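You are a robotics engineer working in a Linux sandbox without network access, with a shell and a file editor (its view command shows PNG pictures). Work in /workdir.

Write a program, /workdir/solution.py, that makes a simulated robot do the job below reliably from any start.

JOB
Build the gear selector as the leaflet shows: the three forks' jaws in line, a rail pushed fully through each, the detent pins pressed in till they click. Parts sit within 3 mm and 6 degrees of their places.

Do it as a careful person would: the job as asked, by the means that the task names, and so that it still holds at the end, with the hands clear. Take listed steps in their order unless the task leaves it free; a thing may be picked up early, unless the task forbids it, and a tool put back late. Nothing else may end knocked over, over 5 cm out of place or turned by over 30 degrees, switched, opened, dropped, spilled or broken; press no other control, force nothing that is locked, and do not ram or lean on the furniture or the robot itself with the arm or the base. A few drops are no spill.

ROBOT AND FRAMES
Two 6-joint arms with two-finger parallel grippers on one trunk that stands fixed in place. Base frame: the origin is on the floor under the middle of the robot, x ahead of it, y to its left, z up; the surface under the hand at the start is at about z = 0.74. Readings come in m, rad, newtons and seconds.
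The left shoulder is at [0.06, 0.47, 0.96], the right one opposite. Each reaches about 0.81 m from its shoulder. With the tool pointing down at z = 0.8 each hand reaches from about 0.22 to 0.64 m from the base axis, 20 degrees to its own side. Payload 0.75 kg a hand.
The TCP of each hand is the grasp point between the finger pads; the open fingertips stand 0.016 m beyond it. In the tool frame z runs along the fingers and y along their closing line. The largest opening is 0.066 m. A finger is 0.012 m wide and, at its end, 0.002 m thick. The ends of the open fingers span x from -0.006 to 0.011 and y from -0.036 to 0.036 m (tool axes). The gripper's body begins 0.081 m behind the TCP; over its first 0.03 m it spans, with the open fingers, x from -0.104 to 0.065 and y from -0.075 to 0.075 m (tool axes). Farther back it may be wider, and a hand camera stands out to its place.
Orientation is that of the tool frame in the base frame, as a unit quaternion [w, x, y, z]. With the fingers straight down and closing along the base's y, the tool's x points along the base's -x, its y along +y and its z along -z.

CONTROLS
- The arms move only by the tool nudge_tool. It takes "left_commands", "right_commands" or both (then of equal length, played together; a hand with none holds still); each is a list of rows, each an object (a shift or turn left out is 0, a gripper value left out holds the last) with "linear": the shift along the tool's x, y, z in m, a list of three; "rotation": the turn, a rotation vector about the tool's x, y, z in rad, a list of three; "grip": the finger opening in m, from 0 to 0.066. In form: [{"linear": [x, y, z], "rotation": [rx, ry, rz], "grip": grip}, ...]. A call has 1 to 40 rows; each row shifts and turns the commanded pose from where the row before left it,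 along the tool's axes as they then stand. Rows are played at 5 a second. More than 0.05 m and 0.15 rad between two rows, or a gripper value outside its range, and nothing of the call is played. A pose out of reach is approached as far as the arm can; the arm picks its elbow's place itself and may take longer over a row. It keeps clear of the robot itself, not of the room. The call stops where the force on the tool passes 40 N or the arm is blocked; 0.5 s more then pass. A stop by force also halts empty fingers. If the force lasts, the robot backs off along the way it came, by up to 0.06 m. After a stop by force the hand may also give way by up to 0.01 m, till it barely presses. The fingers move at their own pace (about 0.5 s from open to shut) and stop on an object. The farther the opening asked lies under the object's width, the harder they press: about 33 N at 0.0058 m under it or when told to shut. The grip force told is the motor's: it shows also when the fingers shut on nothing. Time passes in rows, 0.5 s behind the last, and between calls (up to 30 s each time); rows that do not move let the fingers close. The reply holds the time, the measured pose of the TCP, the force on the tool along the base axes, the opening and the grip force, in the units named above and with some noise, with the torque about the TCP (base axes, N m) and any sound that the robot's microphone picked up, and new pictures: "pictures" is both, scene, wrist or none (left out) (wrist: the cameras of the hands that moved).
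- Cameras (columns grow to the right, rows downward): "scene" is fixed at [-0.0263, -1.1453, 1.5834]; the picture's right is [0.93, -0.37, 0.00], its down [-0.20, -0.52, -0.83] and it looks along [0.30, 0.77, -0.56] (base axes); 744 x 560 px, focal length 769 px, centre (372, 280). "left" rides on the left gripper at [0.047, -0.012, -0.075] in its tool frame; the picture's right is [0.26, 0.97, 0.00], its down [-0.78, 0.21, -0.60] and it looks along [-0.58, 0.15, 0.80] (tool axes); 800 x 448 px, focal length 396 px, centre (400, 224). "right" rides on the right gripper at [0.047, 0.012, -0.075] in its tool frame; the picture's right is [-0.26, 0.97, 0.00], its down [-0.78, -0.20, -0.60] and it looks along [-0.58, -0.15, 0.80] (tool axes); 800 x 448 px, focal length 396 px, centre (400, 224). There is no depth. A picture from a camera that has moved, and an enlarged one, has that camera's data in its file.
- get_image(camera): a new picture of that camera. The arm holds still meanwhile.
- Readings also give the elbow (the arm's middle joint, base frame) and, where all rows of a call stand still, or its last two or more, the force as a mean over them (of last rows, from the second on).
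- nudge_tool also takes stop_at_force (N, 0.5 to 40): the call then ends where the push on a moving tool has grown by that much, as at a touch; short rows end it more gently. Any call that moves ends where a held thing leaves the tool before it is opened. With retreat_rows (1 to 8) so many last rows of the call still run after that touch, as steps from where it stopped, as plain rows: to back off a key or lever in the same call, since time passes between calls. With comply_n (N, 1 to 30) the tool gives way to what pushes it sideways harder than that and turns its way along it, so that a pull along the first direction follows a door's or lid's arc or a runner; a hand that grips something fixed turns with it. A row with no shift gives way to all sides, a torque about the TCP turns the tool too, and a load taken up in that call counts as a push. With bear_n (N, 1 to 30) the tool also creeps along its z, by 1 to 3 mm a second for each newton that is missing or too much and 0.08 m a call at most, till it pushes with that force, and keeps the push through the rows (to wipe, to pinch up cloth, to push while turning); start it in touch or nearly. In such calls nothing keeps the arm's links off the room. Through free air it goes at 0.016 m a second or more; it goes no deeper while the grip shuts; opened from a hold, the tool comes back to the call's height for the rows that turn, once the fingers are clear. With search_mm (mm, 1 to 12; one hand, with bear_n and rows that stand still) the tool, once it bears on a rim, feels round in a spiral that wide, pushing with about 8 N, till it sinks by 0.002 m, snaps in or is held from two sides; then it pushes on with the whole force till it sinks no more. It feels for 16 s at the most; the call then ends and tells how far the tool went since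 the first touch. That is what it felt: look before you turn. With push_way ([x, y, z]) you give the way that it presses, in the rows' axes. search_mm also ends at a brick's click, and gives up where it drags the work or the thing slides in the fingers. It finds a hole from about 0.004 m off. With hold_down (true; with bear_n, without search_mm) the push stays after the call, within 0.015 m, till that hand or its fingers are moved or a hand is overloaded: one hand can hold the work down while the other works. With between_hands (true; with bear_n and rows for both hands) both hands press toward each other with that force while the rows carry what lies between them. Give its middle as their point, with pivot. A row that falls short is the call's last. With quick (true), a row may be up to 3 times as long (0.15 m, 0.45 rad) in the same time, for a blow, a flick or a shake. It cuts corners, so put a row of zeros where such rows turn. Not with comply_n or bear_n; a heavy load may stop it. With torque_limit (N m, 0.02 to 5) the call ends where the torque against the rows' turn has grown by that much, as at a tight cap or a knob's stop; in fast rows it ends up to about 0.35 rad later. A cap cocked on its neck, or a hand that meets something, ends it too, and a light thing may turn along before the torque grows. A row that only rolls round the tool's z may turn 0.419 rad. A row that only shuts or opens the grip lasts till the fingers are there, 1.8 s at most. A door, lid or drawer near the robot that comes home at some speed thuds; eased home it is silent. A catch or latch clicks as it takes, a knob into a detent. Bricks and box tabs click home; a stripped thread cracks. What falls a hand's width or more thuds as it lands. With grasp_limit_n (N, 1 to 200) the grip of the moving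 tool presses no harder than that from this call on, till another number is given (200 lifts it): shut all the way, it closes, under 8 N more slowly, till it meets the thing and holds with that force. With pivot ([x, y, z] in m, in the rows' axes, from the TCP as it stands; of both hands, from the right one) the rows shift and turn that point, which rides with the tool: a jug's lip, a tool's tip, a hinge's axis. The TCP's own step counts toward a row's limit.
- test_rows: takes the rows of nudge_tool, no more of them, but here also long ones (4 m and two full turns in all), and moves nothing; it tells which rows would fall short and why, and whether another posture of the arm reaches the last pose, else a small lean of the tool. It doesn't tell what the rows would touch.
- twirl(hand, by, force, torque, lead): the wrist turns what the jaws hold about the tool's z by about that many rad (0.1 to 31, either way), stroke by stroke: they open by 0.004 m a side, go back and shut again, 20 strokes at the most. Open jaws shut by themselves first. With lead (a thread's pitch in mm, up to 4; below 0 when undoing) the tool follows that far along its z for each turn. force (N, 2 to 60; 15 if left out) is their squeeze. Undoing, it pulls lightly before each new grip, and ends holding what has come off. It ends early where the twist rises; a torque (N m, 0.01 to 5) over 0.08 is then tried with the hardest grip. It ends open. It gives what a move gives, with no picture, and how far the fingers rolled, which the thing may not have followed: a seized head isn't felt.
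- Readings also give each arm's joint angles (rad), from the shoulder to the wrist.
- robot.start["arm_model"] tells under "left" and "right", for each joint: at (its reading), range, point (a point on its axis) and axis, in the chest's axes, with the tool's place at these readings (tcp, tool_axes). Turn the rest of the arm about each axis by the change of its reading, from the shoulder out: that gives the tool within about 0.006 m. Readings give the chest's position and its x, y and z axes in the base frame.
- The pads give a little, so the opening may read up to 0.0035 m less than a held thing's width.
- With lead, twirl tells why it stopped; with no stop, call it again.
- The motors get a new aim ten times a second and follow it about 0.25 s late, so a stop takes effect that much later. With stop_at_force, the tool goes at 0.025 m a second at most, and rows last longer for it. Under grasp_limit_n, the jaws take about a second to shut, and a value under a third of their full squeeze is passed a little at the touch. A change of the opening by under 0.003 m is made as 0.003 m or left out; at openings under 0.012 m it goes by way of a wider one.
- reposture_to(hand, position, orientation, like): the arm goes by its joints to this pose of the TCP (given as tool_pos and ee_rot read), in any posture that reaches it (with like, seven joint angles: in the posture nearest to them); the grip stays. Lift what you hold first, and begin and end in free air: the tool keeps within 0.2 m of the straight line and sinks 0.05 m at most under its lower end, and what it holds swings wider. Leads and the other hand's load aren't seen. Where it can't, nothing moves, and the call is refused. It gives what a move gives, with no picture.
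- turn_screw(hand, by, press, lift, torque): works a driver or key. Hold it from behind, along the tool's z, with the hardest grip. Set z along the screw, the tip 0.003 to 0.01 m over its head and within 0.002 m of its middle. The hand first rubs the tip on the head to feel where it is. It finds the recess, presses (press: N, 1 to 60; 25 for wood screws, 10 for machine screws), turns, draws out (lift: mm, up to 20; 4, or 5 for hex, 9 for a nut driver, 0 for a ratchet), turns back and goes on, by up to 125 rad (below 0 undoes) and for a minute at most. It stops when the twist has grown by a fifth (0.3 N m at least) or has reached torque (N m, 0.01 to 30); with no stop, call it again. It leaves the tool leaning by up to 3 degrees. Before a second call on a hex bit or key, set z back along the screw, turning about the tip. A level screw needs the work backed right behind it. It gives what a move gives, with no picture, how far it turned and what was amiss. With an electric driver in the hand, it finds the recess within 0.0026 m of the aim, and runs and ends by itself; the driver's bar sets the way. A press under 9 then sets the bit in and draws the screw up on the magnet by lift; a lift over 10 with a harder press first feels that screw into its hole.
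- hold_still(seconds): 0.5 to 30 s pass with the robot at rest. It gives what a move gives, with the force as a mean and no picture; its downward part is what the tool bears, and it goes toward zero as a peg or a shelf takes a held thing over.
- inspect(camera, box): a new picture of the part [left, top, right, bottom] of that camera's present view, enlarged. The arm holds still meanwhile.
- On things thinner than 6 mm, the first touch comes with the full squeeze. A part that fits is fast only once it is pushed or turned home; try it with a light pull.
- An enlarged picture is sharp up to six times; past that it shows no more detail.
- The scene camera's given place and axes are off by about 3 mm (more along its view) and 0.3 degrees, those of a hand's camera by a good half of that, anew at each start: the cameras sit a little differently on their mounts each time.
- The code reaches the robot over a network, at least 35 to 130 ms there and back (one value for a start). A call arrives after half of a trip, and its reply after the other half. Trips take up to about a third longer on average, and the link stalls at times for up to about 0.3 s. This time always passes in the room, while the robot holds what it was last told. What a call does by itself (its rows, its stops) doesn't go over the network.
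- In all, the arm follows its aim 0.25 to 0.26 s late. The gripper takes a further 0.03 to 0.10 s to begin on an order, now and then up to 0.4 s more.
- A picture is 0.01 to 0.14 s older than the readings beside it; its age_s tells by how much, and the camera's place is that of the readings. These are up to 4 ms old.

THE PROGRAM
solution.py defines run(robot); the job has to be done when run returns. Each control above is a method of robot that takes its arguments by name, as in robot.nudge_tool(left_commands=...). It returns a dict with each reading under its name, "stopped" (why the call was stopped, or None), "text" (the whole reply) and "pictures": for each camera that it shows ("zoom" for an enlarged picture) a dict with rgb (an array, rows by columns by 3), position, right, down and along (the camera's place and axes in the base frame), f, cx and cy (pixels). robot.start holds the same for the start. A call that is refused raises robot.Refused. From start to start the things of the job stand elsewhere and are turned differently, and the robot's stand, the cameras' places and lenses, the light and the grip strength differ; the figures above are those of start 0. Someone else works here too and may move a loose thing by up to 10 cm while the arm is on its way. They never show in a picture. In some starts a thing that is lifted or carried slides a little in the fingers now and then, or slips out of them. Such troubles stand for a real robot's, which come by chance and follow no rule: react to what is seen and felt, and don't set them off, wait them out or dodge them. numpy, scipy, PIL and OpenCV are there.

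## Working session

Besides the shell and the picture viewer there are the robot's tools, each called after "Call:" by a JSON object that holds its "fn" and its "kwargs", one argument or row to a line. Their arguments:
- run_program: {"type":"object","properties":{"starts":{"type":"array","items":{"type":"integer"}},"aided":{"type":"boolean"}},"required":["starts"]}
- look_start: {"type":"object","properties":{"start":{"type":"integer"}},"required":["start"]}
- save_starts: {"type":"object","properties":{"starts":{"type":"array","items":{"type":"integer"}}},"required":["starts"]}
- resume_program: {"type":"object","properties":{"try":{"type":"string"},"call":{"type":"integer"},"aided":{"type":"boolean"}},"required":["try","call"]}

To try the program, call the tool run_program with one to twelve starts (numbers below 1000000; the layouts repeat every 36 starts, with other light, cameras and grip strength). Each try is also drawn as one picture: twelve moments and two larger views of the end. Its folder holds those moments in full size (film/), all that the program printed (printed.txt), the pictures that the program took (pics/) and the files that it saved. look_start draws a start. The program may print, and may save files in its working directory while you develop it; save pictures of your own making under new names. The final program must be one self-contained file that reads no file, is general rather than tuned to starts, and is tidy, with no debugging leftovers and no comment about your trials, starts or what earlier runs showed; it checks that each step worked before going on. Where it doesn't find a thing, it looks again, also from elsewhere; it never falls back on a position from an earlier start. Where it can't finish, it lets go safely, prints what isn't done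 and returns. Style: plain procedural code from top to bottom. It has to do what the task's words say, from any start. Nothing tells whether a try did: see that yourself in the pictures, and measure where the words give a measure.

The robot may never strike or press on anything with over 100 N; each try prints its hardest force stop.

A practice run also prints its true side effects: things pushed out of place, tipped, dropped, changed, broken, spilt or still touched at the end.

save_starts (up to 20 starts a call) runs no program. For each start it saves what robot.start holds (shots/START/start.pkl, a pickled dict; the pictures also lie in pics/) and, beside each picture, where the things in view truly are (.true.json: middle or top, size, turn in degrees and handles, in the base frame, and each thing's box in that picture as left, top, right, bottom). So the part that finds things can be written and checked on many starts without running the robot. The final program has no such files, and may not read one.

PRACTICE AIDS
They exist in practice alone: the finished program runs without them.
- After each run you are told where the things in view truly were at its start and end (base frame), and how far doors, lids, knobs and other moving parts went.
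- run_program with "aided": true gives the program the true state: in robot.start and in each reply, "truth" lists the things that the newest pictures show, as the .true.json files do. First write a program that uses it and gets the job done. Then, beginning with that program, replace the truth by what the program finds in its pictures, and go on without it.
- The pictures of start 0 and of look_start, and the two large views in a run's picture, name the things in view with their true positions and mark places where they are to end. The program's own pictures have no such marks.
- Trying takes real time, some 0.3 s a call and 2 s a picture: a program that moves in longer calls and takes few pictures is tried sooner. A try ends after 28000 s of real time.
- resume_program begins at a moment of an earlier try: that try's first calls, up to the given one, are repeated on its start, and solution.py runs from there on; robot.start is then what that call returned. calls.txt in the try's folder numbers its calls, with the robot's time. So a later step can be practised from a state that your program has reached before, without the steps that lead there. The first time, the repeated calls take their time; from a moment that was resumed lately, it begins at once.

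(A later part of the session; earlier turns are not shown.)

```bash
cd /workdir; ls; wc -l src/*.py dev/*.py; cat dev/build.sh; cat src/10_base.py src/20_models.py
```

```text
dev
pics
runs
shots
solution.py
src
start0
tmp
   174 src/10_base.py
   206 src/20_models.py
   257 src/30_vision.py
   191 src/40_motion.py
   199 src/50_paths.py
   259 src/60_find.py
   192 src/70_plan.py
   192 src/80_steps.py
    61 src/90_run.py
    30 dev/ba0.py
    60 dev/ba1.py
   185 dev/dv.py
    46 dev/edge.py
   119 dev/hmodel.py
    17 dev/kin.py
    13 dev/kin0.py
    43 dev/lib0.py
  1689 dev/main.py
    11 dev/t1.py
    12 dev/t10.py
     5 dev/t11.py
    21 dev/t12.py
    12 dev/t13.py
    10 dev/t14.py
    13 dev/t15.py
    27 dev/t16.py
    14 dev/t17.py
    11 dev/t18.py
     8 dev/t19.py
    11 dev/t2.py
     9 dev/t20.py
     9 dev/t21.py
    11 dev/t22.py
    23 dev/t23.py
     7 dev/t24.py
    11 dev/t25.py
    10 dev/t26.py
    12 dev/t27.py
     8 dev/t28.py
    10 dev/t29.py
    20 dev/t3.py
    14 dev/t30.py
    27 dev/t31.py
     9 dev/t32.py
     9 dev/t33.py
    14 dev/t34.py
    27 dev/t35.py
    10 dev/t36.py
     5 dev/t37.py
    32 dev/t4.py
    23 dev/t5.py
    24 dev/t6.py
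    22 dev/t7.py
    30 dev/t8.py
    16 dev/t9.py
    28 dev/vis.py
    12 dev/x1.py
    11 dev/x2.py
    22 dev/x3.py
     7 dev/x4.py
    19 dev/x5.py
    17 dev/x6.py
  4596 total
#!/bin/bash
cat /workdir/src/*.py > /workdir/dev/main.py
"""Builds the gear selector: three forks, then three rails, then three detent pins.

Lengths are in mm and angles in rad. The world frame is the housing's: its origin lies on the bench under
the middle of the black plate, y runs along the rails towards the pin holes, z is up. The housing and the
racks serve as a calibration target, from which the arms' joint errors and the cameras' places are found.
"""
import heapq
from itertools import product
from types import SimpleNamespace as Record

import cv2
import numpy as np
from numpy.linalg import inv, norm
from scipy.spatial.transform import Rotation

HANDS = ("left", "right")
OTHER = {"left": "right", "right": "left"}
X, Y, Z = np.eye(3)
DEG = np.pi / 180
S = Record()  # all that is known during one run


class Trouble(Exception):
    """A step that could not be done as planned."""


# ---------------------------------------------------------------------------------------------- geometry

def unit(v):
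    return v / np.maximum(norm(v, axis=-1, keepdims=True), 1e-12)


def pose(p=(0, 0, 0), R=np.eye(3)):
    T = np.eye(4)
    T[:3, :3], T[:3, 3] = R, p
    return T


def shift(x=0.0, y=0.0, z=0.0):
    return pose((x, y, z))


def turn(axis, angle):
    """The turn about coordinate axis 0, 1 or 2; an array of angles gives an array of poses."""
    i, j = (axis + 1) % 3, (axis + 2) % 3
    T = np.zeros(np.shape(angle) + (4, 4))
    T[..., axis, axis] = T[..., 3, 3] = 1
    T[..., i, i] = T[..., j, j] = np.cos(angle)
    T[..., j, i] = np.sin(angle)
    T[..., i, j] = -np.sin(angle)
    return T


def from_twist(x):
    return pose(x[:3], Rotation.from_rotvec(x[3:]).as_matrix())


def to_twist(T):
    return np.r_[T[:3, 3], Rotation.from_matrix(T[:3, :3]).as_rotvec()]


def adjoint(T):
    """Carries a small twist from the frame T into the frame that T is given in."""
    R = T[:3, :3]
    return np.block([[R, np.cross(T[:3, 3], R.T).T], [np.zeros((3, 3)), R]])


def carry(T, points):
    return points @ np.swapaxes(T[..., :3, :3], -1, -2) + (T[..., None, :3, 3] if T.ndim > 2 else T[:3, 3])


def along_z(p, z, y):
    """The pose at p with its z along z and its y as near to y as can be."""
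    z = unit(np.asarray(z, float))
    x = unit(np.cross(y, z) + 1e-9 * X)
    return pose(p, np.c_[x, np.cross(z, x), z])


def box(x0, x1, y0, y1, z0, z1):
    """One box as a set of boxes. Each has five rows: its three axes, its middle, its half sizes."""
    low, high = np.array([x0, y0, z0], float), np.array([x1, y1, z1], float)
    return np.array([[X, Y, Z, (low + high) / 2, abs(high - low) / 2]])


def carry_boxes(T, boxes):
    out = boxes.copy()
    out[:, :4] = boxes[:, :4] @ T[:3, :3].T
    out[:, 3] += T[:3, 3]
    return out


def box_coordinates(points, boxes):
    axes = boxes[:, :3].reshape(-1, 3)
    middles = (axes * np.repeat(boxes[:, 3], 3, axis=0)).sum(1)
    return (points @ axes.T - middles).reshape(points.shape[:-1] + (len(boxes), 3))


def box_distance(points, boxes):
    """The distance from each point to the nearest box, below 0 inside one."""
    q = abs(box_coordinates(points, boxes)) - boxes[:, 4]
    return (norm(np.maximum(q, 0), axis=-1) + np.minimum(q.max(-1), 0)).min(-1)


def hidden(points, eye, boxes):
    """Which points a box hides from the eye."""
    if not len(boxes) or not len(points):
        return np.zeros(len(points), bool)
    start = box_coordinates(points, boxes)
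    way = box_coordinates(eye, boxes) - start + 1e-9
    middle, half = -start / way, boxes[:, 4] / abs(way)
    enter, leave = (middle - half).max(2), (middle + half).min(2)
    return ((enter < leave) & (leave > 0) & (enter < 1)).any(1)


# -------------------------------------------------------------------------------------------------- arms

BENCH_HEIGHT = 740.0
SHOULDER = {"left": np.array([60.0, 470.0, 959.9]), "right": np.array([60.0, -470.0, 959.9])}
JOINT_SIGN = {"left": np.array([-1, 1, 1, -1, 1, -1]), "right": np.ones(6)}
JOINT_INDEX = [0, 1, 3, 4, 5, 6]
UPPER_ARM, FOREARM, HAND_LENGTH, ELBOW_BEND = 305.9, 300.1, 199.7, 0.1959
JOINT_LOW = np.array([-2.2, -1.7, 0.40, -2.95, 0.22, -2.95])
JOINT_HIGH = np.array([2.2, 1.15, 2.95, 2.95, 2.1, 2.95])


def links(hand, q):
    """Base-frame poses of the turret, upper arm, forearm, wrist and tool; q may hold many postures."""
    turret = pose(SHOULDER[hand]) @ turn(2, q[..., 0])
    upper = turret @ turn(1, q[..., 1] + ELBOW_BEND)
    fore = upper @ shift(z=UPPER_ARM) @ turn(1, q[..., 2] - ELBOW_BEND)
    wrist = fore @ shift(z=FOREARM) @ turn(2, q[..., 3])
    tool = wrist @ turn(1, q[..., 4]) @ turn(2, q[..., 5]) @ shift(z=HAND_LENGTH)
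    return turret, upper, fore, wrist, tool


def joint_twists(frames):
    """Each joint's axis as a column: the twist that a unit turn of it gives to the rest of the arm."""
    turret, upper, fore, wrist, tool = frames
    axes = np.array([turret[:3, 2], upper[:3, 1], fore[:3, 1], wrist[:3, 2], wrist[:3, 1], tool[:3, 2]])
    points = np.array([T[:3, 3] for T in (turret, upper, fore, wrist, wrist, wrist)])
    return np.c_[np.cross(points, axes), axes].T


def solve_joints(hand, T):
    """The posture for one or many base-frame tool poses; past full stretch the elbow comes out straight."""
    w = T[..., :3, 3] - HAND_LENGTH * T[..., :3, 2] - SHOULDER[hand]
    waist = np.arctan2(w[..., 1], w[..., 0])
    cosine = ((w * w).sum(-1) - UPPER_ARM ** 2 - FOREARM ** 2) / (2 * UPPER_ARM * FOREARM)
    bend = np.arccos(np.clip(cosine, -1, 1))
    lean = (np.arctan2(norm(w[..., :2], axis=-1), w[..., 2])
            - np.arctan2(FOREARM * np.sin(bend), UPPER_ARM + FOREARM * np.cos(bend)))
    M = turn(1, -lean - bend) @ turn(2, -waist) @ T
    return np.stack([waist, lean - ELBOW_BEND, bend + ELBOW_BEND, np.arctan2(M[..., 1, 2], M[..., 0, 2]),
                     np.arccos(np.clip(M[..., 2, 2], -1, 1)), np.arctan2(M[..., 2, 1], -M[..., 2, 0])], -1)


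def tool_pose(hand, q=None):
    """The tool's true world pose, at the true posture q or as the arm stands."""
    return S.base @ links(hand, posture(hand) if q is None else q)[-1]


def posture(hand):
    return S.arm[hand].reading + S.errors[JOINT_ERRORS[hand]]


def posture_for(hand, T):
    return solve_joints(hand, inv(S.base) @ T)


def in_range(hand, q):
    reading = q - S.errors[JOINT_ERRORS[hand]]
    return ((reading > JOINT_LOW) & (reading < JOINT_HIGH)).all(-1)


# ------------------------------------------------------------------------------------------------ models
# An edge sample has six rows: its place, its direction, the normals of the two faces that meet there, the
# side that is known to be brighter, and (1, 0, 0) if it shows only as an outline.

NOTHING = np.zeros(3)


def line_edges(a, b, normals=(NOTHING, NOTHING), bright=NOTHING, smooth=False, trim=0.0, step=3.0):
    a, b = np.array(a, float), np.array(b, float)
    length = norm(b - a)
    count = max(1, round((length - 2 * trim) / step))
    spots = trim + (np.arange(count) + 0.5) / count * (length - 2 * trim)
    return [(a + s * unit(b - a), unit(b - a), *normals, bright, smooth * X) for s in spots]


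def circle_edges(middle, normal, radius, bright=0, count=16):
    rays = [np.cos(a) * X + np.sin(a) * np.cross(normal, X) for a in np.arange(count) * 2 * np.pi / count]
    return [(middle + radius * r, np.cross(normal, r), normal, normal, bright * r, NOTHING) for r in rays]


def rectangle_edges(x0, x1, y0, y1, z, bright=0, trim=2.0):
    corners = [(x0, y0, z), (x1, y0, z), (x1, y1, z), (x0, y1, z)]
    return [e for k, out in enumerate((-Y, X, Y, -X))
            for e in line_edges(corners[k], corners[(k + 1) % 4], bright=bright * out, trim=trim)]


def loft_edges(rings, step=2.0):
    """The convex edges of a solid that runs through rings of corners, counterclockwise about its axis."""
    rings = np.array(rings, float)
    ahead = np.roll(rings, -1, axis=1)
    axis = unit(rings[-1].mean(0) - rings[0].mean(0))
    sides = unit(np.cross(ahead[:-1] - rings[:-1], rings[1:] - rings[:-1]))
    faces = np.concatenate([[0 * rings[0] - axis], sides, [0 * rings[0] + axis]])
    found = []
    for k, m in np.ndindex(rings.shape[:2]):
        found.append((rings[k, m], ahead[k, m], faces[k, m], faces[k + 1, m], -1))
        if k < len(sides):
            found.append((rings[k, m], rings[k + 1, m], sides[k, m - 1], sides[k, m], 1))
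    return [e for a, b, n1, n2, sense in found if sense * np.cross(n1, n2) @ (b - a) > 1e-6
            for e in line_edges(a, b, (n1, n2), smooth=n1 @ n2 > 0.9, step=step)]


def slab_edges(outline, half):
    """A solid with this outline in x and z, reaching so far to both sides in y."""
    return loft_edges([[(x, y, z) for x, z in outline] for y in (half, -half)])


def round_edges(profile, step=2.0):
    """A solid of revolution about z from its (z, radius) corners."""
    angles = np.arange(24) * 2 * np.pi / 24
    return loft_edges([np.c_[r * np.cos(angles), r * np.sin(angles), 0 * angles + z] for z, r in profile], step)


def make_model(edges, boxes, core=1.0, **more):
    """The boxes hold the thing; shrunk, and narrowed to the core of a round thing, they hide what is behind.

    A part also has a middle, a key point that goes in first, and details (place, radius) worth a close look.
    """
    boxes = np.concatenate(boxes)
    screens = boxes.copy()
    screens[:, 4] = np.maximum(screens[:, 4] * (core, core, 1) - 0.4, 0.1)
    return Record(edges=np.array(edges), boxes=boxes, screens=screens, **more)


FLOOR, BORE_HEIGHT, BRIDGE_TOP, POCKET_TOP = 20.0, 40.0, 60.0, 28.0
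WALL_FACE, PIN_ROW = -101.8, 70.0
LANES = (-38.0, 0.0, 38.0)
POCKET_ROWS = (22.0, -20.0, -62.0)


def fixture_model():
    """The housing on its plate, with the three racks beside it."""
    edges, boxes = [], []

    def block(x0, x1, y0, y1, z0, z1, trim=2.0, foot=0, posts=False):
        boxes.append(box(x0, x1, y0, y1, z0, z1))
        edges.extend(rectangle_edges(x0, x1, y0, y1, z1, trim=trim))
        if foot is not None:
            edges.extend(rectangle_edges(x0, x1, y0, y1, max(z0, 0.5), foot, trim))
        for x, y in product((x0, x1), (y0, y1)) if posts else ():
            edges.extend(line_edges((x, y, z0), (x, y, z1), trim=trim))

    def pocket(x0, x1, y0, y1, z0, z1, wall=3.0):
        edges.extend(rectangle_edges(x0, x1, y0, y1, z1) + rectangle_edges(x0, x1, y0, y1, z0)
                     + rectangle_edges(x0 + wall, x1 - wall, y0 + wall, y1 - wall, z1 - 1.2, trim=1.5))
        boxes.extend([box(x0, x0 + wall, y0, y1, z0, z1), box(x1 - wall, x1, y0, y1, z0, z1),
                      box(x0, x1, y0, y0 + wall, z0, z1), box(x0, x1, y1 - wall, y1, z0, z1)])

    block(-75.8, 75.8, -121.8, 121.8, 0, 12.1, foot=1, posts=True)
    block(-64, 64, -107.1, 101.1, 12.1, 19.9, trim=6, foot=-1)
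    block(-57.9, 57.9, WALL_FACE, -88.2, FLOOR, 54.8, trim=4, posts=True)
    block(-57.9, 57.9, 82.8, 95.8, FLOOR, 60.1, trim=4, posts=True)
    block(-57.9, 57.9, 58, 82.8, 49.2, 60.1, trim=4, posts=True)
    for side in (-1, 1):
        block(*sorted((side * 57.5, side * 60.6)), -88.2, 82.8, FLOOR, 29.8, trim=4)
        for y in (-114, 114):
            edges += circle_edges(np.array([side * 68, y, 14.8]), Z, 4.0, -1, 8)
        for y in (-60, 55):
            edges += circle_edges(np.array([side * 70, y, 18.9]), Z, 3.0, 0, 8)
            boxes.append(box(side * 62, side * 75, y - 6, y + 6, 12, 19))
    for x in LANES:
        edges += circle_edges(np.array([x, PIN_ROW, 59.4]), Z, 6.1, 1)
        for y, normal in ((WALL_FACE, -Y), (-88.2, Y), (95.8, Y)):
            edges += circle_edges(np.array([x, y, BORE_HEIGHT]), normal, 7.6)
    for (x0, x1), y in zip(((-57.2, -4.7), (-19.2, 19.2), (4.7, 57.2)), POCKET_ROWS):
        pocket(x0, x1, y - 15.3, y + 15.3, FLOOR, POCKET_TOP)

    block(1, 169, 173.1, 247, 0, 4.1, foot=None)
    for x, y1 in ((25, 225.8), (85, 240.3), (145, 240.3)):
        pocket(x - 15.5, x + 15.5, 187, y1, 4.1, 12.5)
    for x, y in product((55, 115), (179, 239)):
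        edges += circle_edges(np.array([x, y, 6.8]), Z, 3.2, 0, 6)
    block(-68.1, -32, 153.1, 297.2, 0, 16, trim=3, posts=True)
    for y in (177, 225, 273):
        edges += circle_edges(np.array([-50, y, 16]), Z, 6.5, 1)
    block(70, 190, -340, -190, 0, 3.8, foot=None)
    for y in (-213, -317.3):
        boxes.append(box(72, 188, y - 5, y + 5, 3.8, 16))
        for x0, x1 in ((72, 81.2), (94.8, 123.2), (136.8, 165.2), (178.8, 188)):
            block(x0, x1, y - 5, y + 5, 16, 21.3, trim=1, foot=None)
    return make_model(edges, boxes)


def fork_model(crank):
    """Origin under the hub, y along the bore, z up; the jaws stand crank mm towards x."""
    edges = slab_edges([(-15.9, 0), (15.9, 0), (15.9, 23.7), (12, 32), (-12, 32), (-15.9, 23.7)], 11.6)
    boxes = [box(-16, 16, -11.7, 11.7, 0, 24), box(-12, 12, -11.7, 11.7, 24, 32)]
    for side in (-1, 1):
        edges += circle_edges(np.array([0, side * 11.6, BORE_HEIGHT - FLOOR]), side * Y, 7.8)
        x0, x1 = sorted((crank + side * 28.2, crank + side * 38.8))
        edges += slab_edges([(x0, 92.4), (x1, 92.4), (x1, 109.9), (x0, 109.9)], 6.0)
        boxes.append(box(x0, x1, -6, 6, 92.4, 110))
    arc = np.linspace(-84, 84, 13) * DEG
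    edges += slab_edges([(crank + r * np.sin(a), 96.1 - r * np.cos(a)) for r, angles in ((38, arc), (30, arc[::-1])) for a in angles], 5.0)
    boxes += [carry_boxes(shift(crank, 0, 96.1) @ turn(1, -a), box(-8, 8, -5, 5, -38, -30)) for a in arc[1::2]]
    if crank:
        edges += slab_edges([(-12, 32), (12.5, 32), (31.3, 58.7), (9.5, 71.7)], 5.0)
        edges += slab_edges([(15.9, 0), (31, 0), (31, 7.2), (15.9, 7.2)], 11.6)
        boxes += [carry_boxes(shift(0.5, 0, 32) @ turn(1, 30 * DEG), box(-11, 11, -5, 5, -5, 38)), box(16, 31, -11.7, 11.7, 0, 7.2)]
    else:
        edges += slab_edges([(-10.8, 32), (10.8, 32), (10.8, 61), (-10.8, 61)], 5.0)
        boxes.append(box(-10.8, 10.8, -5, 5, 32, 62))
    edges = np.array(edges)
    outside = [box_distance(edges[:, 0] + edges[:, k], np.concatenate(boxes)) > 0.1 for k in (2, 3)]
    middle = np.array([crank * 0.7, 0, 58])
    return make_model(edges[outside[0] & outside[1]], boxes, round=False, middle=middle, key=NOTHING, details=[(middle, 72)])


RAIL_LENGTH, KNOB_LENGTH, PIN_LENGTH, HEAD_LENGTH = 225.0, 25.0, 27.5, 12.0


def rail_model():
    """Origin at the knob's free end, z towards the tip."""
    profile = [(0, 7.5), (1.5, 9), (KNOB_LENGTH - 1, 9), (KNOB_LENGTH, 8), (KNOB_LENGTH, 6), (191.5, 6), (194.5, 4.2), (198.5, 4.2),
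               (201.5, 6), (RAIL_LENGTH - 6, 6), (RAIL_LENGTH, 3.5)]
    return make_model(round_edges(profile, 3.0), [box(-9, 9, -9, 9, 0, KNOB_LENGTH), box(-6, 6, -6, 6, KNOB_LENGTH, RAIL_LENGTH)],
                      core=0.75, round=True, middle=RAIL_LENGTH / 2 * Z, key=RAIL_LENGTH * Z, details=[(32 * Z, 45), (193 * Z, 45)])


def pin_model():
    """Origin on top of the head, z towards the tip."""
    profile = [(0, 8), (1, 9), (HEAD_LENGTH, 9), (HEAD_LENGTH, 6), (23.5, 6), (24.5, 5)]
    return make_model(round_edges(profile, 1.0), [box(-9, 9, -9, 9, 0, HEAD_LENGTH), box(-6, 6, -6, 6, HEAD_LENGTH, PIN_LENGTH - 2)],
                      core=0.75, round=True, middle=10.0 * Z, key=PIN_LENGTH * Z, details=[(12 * Z, 30)])


def leaflet_model():
    """Origin in the middle of the card's lower edge, x away from the reader."""
    lean = turn(1, 30 * DEG)
    card = lean @ turn(1, -90 * DEG)
    edges = np.array(rectangle_edges(6, 303, -210, 210, 2, bright=-1, trim=5))[::2] @ card[:3, :3].T
    return make_model(edges, [carry_boxes(lean, box(-1, 40, -213, 213, 0, 306)), box(30, 195, -213, 213, 0, 60)])


LEAFLET = leaflet_model()
FIXTURES = fixture_model()
MODELS = {"cranked fork": fork_model(38.0), "straight fork": fork_model(0.0), "rail": rail_model(), "pin": pin_model()}


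# A finger's section at some z of the tool: its x from and to, and its two faces beyond the opening.
FINGER_PROFILE = np.array([(-72, -21, 22, 8, 30), (-46, -28, 30, 6, 30), (-33, -23, 21, 5, 25), (-20, -17, 17.5, 3.5, 18),
                           (0, -9, 13, 0.5, 8), (16, -3, 9.5, 0, 3)])
HAND_BOXES = np.concatenate([box(-19, 19, -76, 76, -98, -72), box(19, 63, -27, 27, -96, -72), box(-107, -35, -22, 22, -136, -96),
                             box(-35, 15, -22, 22, -131, -98), box(-32, 32, -32, 32, -225, -131)])
LINK_BOXES = (box(-70, 70, -70, 70, -130, 30), box(-45, 45, -45, 45, 0, UPPER_ARM + 20), box(-32, 32, -32, 32, -20, FOREARM))


def finger_section(z):
    return [np.interp(z, FINGER_PROFILE[:, 0], column) for column in FINGER_PROFILE[:, 1:].T]


def finger_boxes(opening):
    """The fingers in the tool frame, in slices from the tip to the root."""
    boxes, levels = [], (16, 10, 3, -5, -14, -24, -35, -48, -72)
    for side, (z0, z1) in product((-1, 1), zip(levels, levels[1:])):
        x0, x1, inner, outer = finger_section(max(z1, -46))
        boxes.append(box(x0, x1, side * (opening / 2 + inner - 1), side * (opening / 2 + outer), z0, z1))
    return np.concatenate(boxes)


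def arm_boxes(hand, q=None):
    frames = links(hand, posture(hand) if q is None else q)
    gripper = np.concatenate([HAND_BOXES, finger_boxes(S.arm[hand].opening)])
    return np.concatenate([carry_boxes(S.base @ T, b) for T, b in zip(frames[:3] + frames[4:], LINK_BOXES + (gripper,))])
```

```bash
cd /workdir; cat src/30_vision.py src/40_motion.py
```

```text
# ------------------------------------------------------------------------------------------------ vision

def make_view(camera, picture):
    """A picture with what is known of its camera, and with the arms as they stood."""
    rgb = picture["rgb"].astype(np.float32)
    red, green, blue = rgb.transpose(2, 0, 1)
    shades = np.dstack([rgb.mean(2), 1.5 * (red - green), blue - (red + green) / 2])
    view = Record(camera=camera, rgb=picture["rgb"], shades=cv2.GaussianBlur(shades, (0, 0), 0.6), f=picture["f"],
                  centre=np.array([picture["cx"], picture["cy"]]), size=np.array(rgb.shape[1::-1]),
                  told=told_pose(picture), grain=None, maps=None)
    if camera in HANDS:
        view.reading = solve_joints(camera, view.told @ inv(S.mount[camera]))
    if S.base is not None:
        view.T, view.tools = predict_camera(view)[0], {hand: tool_pose(hand) for hand in HANDS}
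        view.arms = np.concatenate([arm_boxes(hand) for hand in HANDS])
        view.arms[:, 4] += 1.5
        view.arms = view.arms[[box_distance(view.T[:3, 3], b[None]) > 1 for b in view.arms]]
    return view


def told_pose(picture):
    axes = np.c_[picture["right"], picture["down"], picture["along"]]
    return pose(1000 * np.array(picture["position"]), Rotation.from_matrix(axes).as_matrix())


def project(view, points):
    """Pixels and depths of world points."""
    inside = (points - view.T[:3, 3]) @ view.T[:3, :3]
    return view.centre + view.f * inside[..., :2] / np.maximum(inside[..., 2:], 1.0), inside[..., 2]


def pixel_rays(view, pixels):
    flat = (np.asarray(pixels, float) - view.centre) / view.f
    return unit(np.concatenate([flat, np.ones(flat.shape[:-1] + (1,))], -1) @ view.T[:3, :3].T)


def in_picture(view, pixels, depths):
    return (depths > 25) & ((pixels > 4) & (pixels < view.size - 4)).all(-1)


def shown_edges(model, T, view, screens=None):
    """The edge samples of a model at T that a view should show, with their pixels and normals there."""
    edges = model.edges
    eye = carry(inv(T), view.T[:3, 3])
    sight = unit(eye - edges[:, 0])
    first, second = (sight * edges[:, 2]).sum(1), (sight * edges[:, 3]).sum(1)
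    outline = first * second <= 0
    faced = np.where(edges[:, 5, 0] > 0, outline, (np.maximum(first, second) > 0.15) | (first == 0))
    faced &= abs((sight * edges[:, 1]).sum(1)) < 0.97
    edges, outline = edges[faced], outline[faced]
    points = carry(T, edges[:, 0])
    pixels, depths = project(view, points)
    keep = in_picture(view, pixels, depths)
    if screens is not None:
        lifted = edges[keep, 0] + 0.5 * (edges[keep, 2] + edges[keep, 3])
        keep[keep] = ~(hidden(lifted, eye, model.screens) | hidden(carry(T, lifted), view.T[:3, 3], screens))
    edges, points, pixels = edges[keep], points[keep], pixels[keep]
    normals = unit(project(view, points + 0.1 * edges[:, 1] @ T[:3, :3].T)[0] - pixels)[:, ::-1] * (1, -1)
    bright, outward = (np.sign(((project(view, points + 0.1 * side @ T[:3, :3].T)[0] - pixels) * normals).sum(1).round(6))
                       for side in (edges[:, 4], edges[:, 2] + edges[:, 3]))
    return Record(points=edges[:, 0], pixels=pixels, normals=normals, bright=bright, outward=outward * outline[keep],
                  weight=np.where(outline[keep], 1.0, 0.5), scale=view.f / depths[keep])


def find_edges(view, shown, reach):
    """How far along its normal the likeliest edge lies from each sample, in pixels, and how clear it is."""
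    step = max(0.5, reach / 16)
    offsets = np.arange(-reach - 2 * step, reach + 2.01 * step, step)
    across = shown.pixels[:, None] + offsets[:, None] * shown.normals[:, None] - 0.5
    profile = 0
    for aside in (-1.2, 0, 1.2):
        spots = (across + aside * max(1, step) * shown.normals[:, None, ::-1] * (1, -1)).astype(np.float32)
        profile = profile + cv2.remap(view.shades, spots, None, cv2.INTER_LINEAR, borderMode=cv2.BORDER_REPLICATE) / 3
    change = profile[:, 2:] - profile[:, :-2]
    slope = norm(change, axis=2)
    slope[shown.bright[:, None] * change[..., 0] < -0.5 * slope] = 0
    peak = (slope[:, 1:-1] >= slope[:, :-2]) & (slope[:, 1:-1] > slope[:, 2:])
    contrast = slope[:, 1:-1] / (profile[:, 2:-2, 0] + 40) / min(1, 2 * step)
    clear = peak * contrast ** 2 / (contrast ** 2 + 0.05 ** 2) * np.sqrt(np.minimum(contrast / 0.3, 1))
    best = np.argmax(clear * np.exp(-1.5 * (offsets[2:-2] / reach) ** 2), 1)
    rows = np.arange(len(best))
    before, top, after = (slope[rows, best + k] for k in range(3))
    between = np.clip(0.5 * (before - after) / np.minimum(before - 2 * top + after, -1e-6), -1, 1)
    return offsets[best + 2] + step * between, clear[rows, best]


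def fit(model, T, views, belief, screens, reaches, slack=0.01):
    """Moves a model from T onto the edges that the views show; belief is the information held about T.

    Each view may be off sideways by about the slack, and may show things a little fat or thin. Gives the
    pose, the information that the views add, and for each view the edge found and the edge looked for.
    """
    start, faults = T, np.zeros((len(views), 3))
    information, found, sought = np.zeros((6, 6)), np.zeros(len(views)), np.zeros(len(views))
    for reach in reaches:
        matches = []
        for k, view in enumerate(views):
            shown = shown_edges(model, T, view, np.concatenate([screens, view.arms]))
            if len(shown.points) >= 8:
                shown.effects = np.c_[shown.normals, shown.outward] * shown.scale[:, None]
                shown.pixels = shown.pixels + (shown.effects @ faults[k])[:, None] * shown.normals
                shown.reach = max(2.5, reach * np.median(shown.scale))
                offsets, shown.clear = find_edges(view, shown, shown.reach)
                matches.append((k, shown, (shown.pixels * shown.normals).sum(1) + offsets))
        for _ in range(3):
            information, pull, found, sought, ties = np.zeros((6, 6)), np.zeros(6), 0 * found, 0 * sought, []
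            for k, shown, target in matches:
                into = inv(views[k].T) @ T
                inside = carry(into, shown.points)
                flat = inside[:, :2] / inside[:, 2:]
                miss = target - ((views[k].centre + views[k].f * flat) * shown.normals).sum(1)
                slope = views[k].f / inside[:, 2:] * np.c_[shown.normals, -(shown.normals * flat).sum(1)] @ into[:3, :3]
                J = np.c_[slope, np.cross(shown.points, slope), shown.effects]
                rest = (miss - shown.effects @ faults[k]) / shown.reach
                weight = shown.weight * shown.clear / (1 + (rest / 0.3) ** 2)
                weight *= min(1, 40 / max(weight.sum(), 1)) / (0.5 ** 2 + (0.25 * shown.scale) ** 2)
                A = J.T @ (np.c_[J, miss] * weight[:, None])
                tie = np.linalg.solve(A[6:, 6:9] + np.diag(np.array([slack, slack, 0.15]) ** -2), np.delete(A[6:], (6, 7, 8), 1))
                information += A[:6, :6] - A[:6, 6:9] @ tie[:, :6]
                pull += A[:6, 9] - A[:6, 6:9] @ tie[:, 6]
                found[k], sought[k] = shown.weight @ (shown.clear * np.exp(-0.5 * (rest / 0.45) ** 2)), shown.weight.sum()
                ties.append((k, tie))
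            step = np.linalg.solve(information + belief, pull + belief @ to_twist(inv(T) @ start))
            T = T @ from_twist(step)
            for k, tie in ties:
                faults[k] = tie @ np.r_[-step, 1]
    return Record(T=T, information=information, found=found, sought=sought, count=sought.sum(),
                  quality=found.sum() / max(sought.sum(), 1))


def believe(*spreads):
    """The information about a pose whose shifts (mm) and turns (degrees) are known so well."""
    return np.diag(1 / (np.array(spreads) * (1, 1, 1, DEG, DEG, DEG)) ** 2)


def grain(view):
    """The direction of the edges about each pixel, as a vector of twice their normal's angle."""
    if view.grain is None:
        smooth = cv2.GaussianBlur(view.shades, (0, 0), 0.7)
        gx, gy = cv2.Sobel(smooth, -1, 1, 0) / 8, cv2.Sobel(smooth, -1, 0, 1) / 8
        doubled = np.dstack([(gx * gx - gy * gy).sum(2), 2 * (gx * gy).sum(2)])
        size = norm(doubled, axis=2) + 1e-6
        contrast = size / (smooth[..., 0] + 40) ** 2
        view.grain = cv2.GaussianBlur(doubled * (contrast / (contrast + 0.03 ** 2) / size)[..., None], (0, 0), 1.5)
    return view.grain


def agreement(view, pixels, normals):
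    """How well the picture's edges at these pixels lie across these normals, from -1 to 1."""
    spots = np.clip(pixels, 0, view.size - 1).astype(int)
    there = grain(view)[spots[..., 1], spots[..., 0]] * in_picture(view, pixels, np.inf)[..., None]
    return there[..., 0] * (normals[..., 0] ** 2 - normals[..., 1] ** 2) + there[..., 1] * 2 * normals.prod(-1)


# ------------------------------------------------------------------------------------------- calibration
# The unknown errors: the base's place in the world, each arm's joint offsets, each camera's seat.

JOINT_ERRORS = {"left": slice(6, 12), "right": slice(12, 18)}
CAMERA_ERRORS = {"left": slice(18, 24), "right": slice(24, 30), "scene": slice(30, 36)}
ERROR_SPREADS = np.r_[15, 15, 1.5, 3e-4, 3e-4, 0.03, [0.04] * 12, ([2.0] * 3 + [0.004] * 3) * 2, 4, 4, 8, [0.006] * 3]
MODEL_SLACK = np.diag(np.repeat([0.25, 0.0008], 3) ** 2)


def predict_camera(view):
    """A view's world pose by the calibration, and how a change of each error would move it."""
    J = np.zeros((6, len(S.errors)))
    J[:, :6] = np.eye(6)
    T = view.told
    if view.camera in HANDS:
        frames = links(view.camera, view.reading + S.errors[JOINT_ERRORS[view.camera]])
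        J[:, JOINT_ERRORS[view.camera]] = adjoint(S.base) @ joint_twists(frames)
        T = frames[-1] @ S.mount[view.camera]
    T = S.base @ T @ from_twist(S.errors[CAMERA_ERRORS[view.camera]])
    J[:, CAMERA_ERRORS[view.camera]] = adjoint(T)
    return T, J


def calibrate():
    """Solves for the errors from all the views that were placed against the fixtures."""
    for _ in range(4):
        information = np.diag(ERROR_SPREADS ** -2.0)
        pull = -information @ S.errors
        for fix in S.fixes:
            T, J = predict_camera(fix)
            miss = to_twist(fix.T @ inv(T))
            weight = fix.weight / (1 + miss @ fix.weight @ miss / 30) if fix.used else fix.weight
            fix.used = True
            information += J.T @ weight @ J
            pull += J.T @ weight @ miss
        S.covariance = inv(information)
        S.errors = S.errors + S.covariance @ pull
        S.base = from_twist(S.errors[:6]) @ S.first_base


def swing_onto_fixtures(view, reach=70):
    """Turns a view whose aim is only roughly known till the fixtures' edges meet the picture's."""
    field = np.pad(grain(view), ((reach, reach), (reach, reach), (0, 0)))
    start, best = view.T, (0, view.T)
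    for roll, closer in product(np.arange(-6, 7, 2) * DEG, (-10, 0, 10)):
        view.T = start @ shift(z=closer) @ turn(2, roll)
        shown = shown_edges(FIXTURES, np.eye(4), view, view.arms)
        score = np.zeros((2 * reach + 1, 2 * reach + 1), np.float32)
        for (x, y), (a, b) in zip(shown.pixels[::2].astype(int), shown.normals[::2]):
            score += field[y:y + len(score), x:x + len(score)] @ np.float32([a * a - b * b, 2 * a * b])
        if score.max() > best[0]:
            middle = shown.pixels.mean(0)
            moved = middle + np.unravel_index(score.argmax(), score.shape)[::-1] - reach
            swing = np.cross(pixel_rays(view, moved), pixel_rays(view, middle)) @ view.T[:3, :3]
            best = (score.max(), view.T @ from_twist(np.r_[NOTHING, swing]))
    view.T = best[1]


def localise(view, keep=False):
    """Places a view against the fixtures if it shows enough of them, and adds it to the calibration."""
    predicted, J = predict_camera(view)
    covariance = J @ S.covariance @ J.T + 4 * MODEL_SLACK
    doubt = np.sqrt(np.trace(covariance[:3, :3]))
    if doubt > 6 and view.camera in HANDS:
        swing_onto_fixtures(view)
    reaches = (8, 6, 4, 3, 2, 1.2, 0.8) if doubt > 3 else (2.5, 1.5, 0.8)
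    result = fit(FIXTURES, np.eye(4), [view], inv(covariance), part_screens(), reaches)
    view.quality, view.count = result.quality, result.count
    view.placed = result.count >= 60 and result.quality >= 0.3
    if not view.placed:
        view.T = predicted
        return view
    view.T = inv(result.T) @ view.T
    weight = inv(inv(result.information + believe(1e3, 1e3, 1e3, 90, 90, 90)) + MODEL_SLACK)
    S.fixes.append(Record(camera=view.camera, told=view.told, reading=getattr(view, "reading", None), T=view.T,
                          weight=weight, used=False))
    if not keep:
        calibrate()
    return view


def find_housing(picture):
    """Seeks the fixtures over the whole bench in the scene picture, and starts the calibration there."""
    view = make_view("scene", picture)
    view.T, best = view.told, (0, None)
    shifts = np.array([(x, y, 0) for x in np.arange(-180, 181, 4.0) for y in np.arange(-280, 281, 4.0)])
    for yaw in np.arange(-12, 13, 3) * DEG:
        T = shift(420, 0, BENCH_HEIGHT) @ turn(2, yaw)
        shown = shown_edges(FIXTURES, T, view, np.zeros((0, 5, 3)))
        score = sum(agreement(view, project(view, point + shifts)[0], normal)
                    for point, normal in zip(carry(T, shown.points[::9]), shown.normals[::9]))
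        if score.max() > best[0]:
            best = (score.max(), pose(shifts[score.argmax()]) @ T)
    S.base = S.first_base = inv(best[1])
    S.errors, S.covariance, S.fixes = np.zeros(36), np.diag(ERROR_SPREADS ** 2), []
    return localise(make_view("scene", picture))


def part_screens(but=None):
    return np.concatenate([np.zeros((0, 5, 3))] + [carry_boxes(part.T, MODELS[part.kind].screens)
                                                    for part in S.parts if part is not but])


# ------------------------------------------------------------------------------------------------ motion
# The joints lag behind their aims by a sag and by friction, which depends on the way they last moved. Each
# aim is set ahead by that lag; what error remains is trimmed out on the last stretch of a fine move.

LAG_BY_TORQUE = np.array([0, 3.25, 1.2, 10, 5, 10]) * 1e-3
LAG_MIDDLE = np.array([0, 1.0, 2.0, 0, 0, 0]) * 1e-3
FRICTION = np.array([2.6, 8.0, 6.0, 3.0, 3.0, 2.5]) * 1e-3
FRICTION_BY_TORQUE = np.array([0, 1.65, 0.3, 0, 0, 0]) * 1e-3
FULLY_OPEN = 66.0


def read_joints(reply, hand):
    """The joint readings, which come in coarse steps, refined by the tool's and the elbow's."""
    q = np.array(reply[hand + "_joint angles"])[JOINT_INDEX] * JOINT_SIGN[hand]
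    frames = links(hand, q)
    twists, tool, elbow = joint_twists(frames), frames[-1][:3, 3], frames[2][:3, 3]
    turned = Rotation.from_quat(np.roll(reply[hand + "_ee_rot"], -1)) * Rotation.from_matrix(frames[-1][:3, :3]).inv()
    miss = np.r_[1000 * np.array(reply[hand + "_tool_pos"]) - tool, 1000 * np.array(reply[hand + "_elbow"]) - elbow,
                 turned.as_rotvec(), np.zeros(6)]
    slopes = np.r_[twists[:3] + np.cross(twists[3:].T, tool).T, (twists[:3] + np.cross(twists[3:].T, elbow).T) * (1, 1, 0, 0, 0, 0),
                   twists[3:], np.eye(6)]
    weights = np.repeat([10, 3, 1200, 1600, 1600], 3)
    return q + np.linalg.lstsq(slopes * weights[:, None], miss * weights, rcond=None)[0]


def note(reply):
    """Takes in the readings of a reply."""
    for hand, arm in S.arm.items():
        arm.reading = read_joints(reply, hand)
        arm.opening = 1000 * reply[hand + "_opening"]
        if arm.held is not None:
            arm.held.T = tool_pose(hand) @ inv(arm.held.grasp)
    return reply


def gravity_torques(hand, q):
    frames = links(hand, q)
    lumps = ((frames[2][:3, 3], 0.80, 2), (frames[3][:3, 3], 0.78, 3), (frames[4][:3, 3], 0.38, 6))
    twists, torques = joint_twists(frames), np.zeros(6)
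    for point, mass, joints in lumps:
        weight = -9.81e-3 * mass * Z
        torques[:joints] += (np.r_[weight, np.cross(point, weight)] @ twists)[:joints]
    return torques


def lag(hand, reading, way):
    """Reading less aim for joints that have last moved this way (1 or -1, or 0 for slack ones)."""
    torques = gravity_torques(hand, reading)
    return LAG_MIDDLE + LAG_BY_TORQUE * torques - way * (FRICTION + FRICTION_BY_TORQUE * abs(torques))


def reposture(hand, reading):
    """Goes by the joints to a posture as it reads; this also makes the commanded pose known."""
    arm = S.arm[hand]
    T = links(hand, reading)[-1]
    like = np.insert(reading * JOINT_SIGN[hand], 2, 0.0)
    arm.way = np.sign(reading - arm.reading)
    note(S.robot.reposture_to(hand=hand, position=list(T[:3, 3] / 1000), like=list(like),
                              orientation=list(np.roll(Rotation.from_matrix(T[:3, :3]).as_quat(), 1))))
    arm.command, arm.aim, arm.planned, arm.trim, arm.synced = T, reading, arm.reading, NOTHING, True


def rows_to(hand, aim, steady=False):
    """The rows that take the commanded pose on to a posture. The robot keeps four decimals of each.

    The arm follows small turns only in jerks, so a steady move leaves them out.
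    """
    arm = S.arm[hand]
    step = to_twist(inv(arm.command) @ pose(arm.trim) @ links(hand, aim)[-1])
    if (norm(step[:3]) > 48 or norm(step[3:]) > 0.14) and abs(aim - arm.aim).max() > 0.01:
        return rows_to(hand, (arm.aim + aim) / 2) + rows_to(hand, aim)
    step = np.r_[step[:3].round(1), step[3:].round(4) * (not steady or norm(step[3:]) > 0.009)]
    arm.command, arm.aim = arm.command @ from_twist(step), aim
    return [{"linear": list(step[:3] / 1000), "rotation": list(step[3:])}]


def follow(hand, path, grip=None, steady=False):
    """Moves through true postures, one a row."""
    arm, rows = S.arm[hand], []
    for reading in np.array(path) - S.errors[JOINT_ERRORS[hand]]:
        change = reading - arm.planned
        moving = (change * arm.way > 0) | (abs(change) > 0.002)
        way = np.where(moving, np.sign(change), arm.way)
        ahead = lag(hand, reading, way)
        if not rows and way[1] != arm.way[1]:
            rows += rows_to(hand, np.where(way != arm.way, arm.planned - ahead, arm.aim))
        rows += rows_to(hand, np.where(moving, reading - ahead, arm.aim), steady)
        arm.planned, arm.way = np.where(moving, reading, arm.planned), way
    if grip is not None:
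        rows[0]["grip"] = grip / 1000
    rows.append({})
    for k in range(0, len(rows), 40):
        reply = note(S.robot.nudge_tool(**{hand + "_commands": rows[k:k + 40]}))
        if reply["stopped"]:
            arm.synced = False
            raise Trouble(f"the {hand} arm was stopped: {reply['stopped']}")
    return reply


def joint_steps(hand, nodes, speed=28.0):
    """Postures along straight joint moves through nodes, so many mm a row, easing in and out."""
    fine = np.concatenate([np.linspace(a, b, 20, endpoint=False) for a, b in zip(nodes, nodes[1:])] + [nodes[-1:]])
    places = links(hand, fine)[-1][:, :3, 3]
    effort = np.maximum(norm(np.diff(places, axis=0), axis=1), 260 * norm(np.diff(fine, axis=0), axis=1))
    covered = np.r_[0, np.cumsum(effort + 1e-9)]
    count = int(covered[-1] / speed) + 3
    pace = np.minimum(1, np.minimum(np.arange(count) + 1, count - np.arange(count)) / 3)
    spots = np.cumsum(pace) / pace.sum() * covered[-1]
    return np.array([np.interp(spots, covered, column) for column in fine.T]).T


def straight_steps(hand, start, end, step=8.0):
    """Postures along the straight line between two world poses of the tool."""
    twist = to_twist(inv(start) @ end)
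    count = int(max(norm(twist[:3]), 200 * norm(twist[3:])) / step) + 1
    return posture_for(hand, np.array([start @ from_twist(twist * (k + 1) / count) for k in range(count)]))


def go_straight(hand, end, step=8.0, grip=None):
    if not S.arm[hand].synced:
        reposture(hand, S.arm[hand].reading)
    follow(hand, straight_steps(hand, tool_pose(hand), end, step), grip, steady=True)


def creep(hand, end, way, key, step, free, lead, beyond=0.0):
    """Steers a key point of the tool along the line that leads to a pose, and on beyond it, till it is held up.

    Contact is expected once less than the free distance is left: the steering ends there, and the aim then
    leads the tool by no more than the lead. Gives the distance that is left.
    """
    arm = S.arm[hand]

    def miss():
        return carry(end, key) - carry(tool_pose(hand), key)

    asked = miss() @ way
    while miss() @ way > 0.3 - beyond and miss() @ way - asked < lead:
        if asked > free:
            arm.trim = arm.trim + 0.6 * (miss() - asked * way) @ S.base[:3, :3]
        asked -= min(step, max(miss() @ way + beyond, 0.8))
        reply = follow(hand, [posture_for(hand, pose(-asked * way) @ end)], steady=True)
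        LOGSTEP(hand, end, way, key, asked, reply)
    return miss() @ way


LOGSTEP = lambda *a: None


def relax(hand):
    """Sets the aim to where the arm pushes on nothing."""
    arm = S.arm[hand]
    if not arm.synced:
        reposture(hand, arm.reading)
    arm.planned, arm.way, arm.trim = arm.reading, np.zeros(6), NOTHING
    note(S.robot.nudge_tool(**{hand + "_commands": rows_to(hand, arm.reading - lag(hand, arm.reading, 0)) + [{}]}))


def set_grip(hand, opening):
    note(S.robot.nudge_tool(**{hand + "_commands": [{"grip": opening / 1000}, {}, {}]}))
    return S.arm[hand].opening


def picture_from(camera):
    note(S.robot.hold_still(seconds=0.5))
    return localise(make_view(camera, S.robot.get_image(camera=camera)["pictures"][camera]))


def enlarge(view, corners):
    """An enlarged part of what a camera shows, which has just given this view."""
    zoom = make_view(view.camera, S.robot.inspect(camera=view.camera, box=[int(c) for c in corners])["pictures"]["zoom"])
    zoom.T = view.T @ inv(view.told) @ zoom.told
    return zoom


def close_views(camera, part):
    """A camera's enlarged views of those details of a part that it should see."""
    view, model, views = picture_from(camera), MODELS[part.kind], []
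    shown = shown_edges(model, part.T, view, np.concatenate([view.arms, all_screens(part)]))
    for middle, radius in model.details:
        pixel, depth = project(view, carry(part.T, middle))
        if depth < 25 or (norm(shown.points - middle, axis=1) < radius).sum() < 10:
            continue
        half = view.size * np.clip(radius * view.f / depth / view.size[1], 1 / 12, 1 / 2)
        low = np.clip(pixel - half, 0, view.size - 2 * half)
        if half[1] < 0.4 * view.size[1]:
            views.append(enlarge(view, [*low, *(low + 2 * half)]))
        elif not any(view is other for other in views):
            views.append(view)
    return views
```

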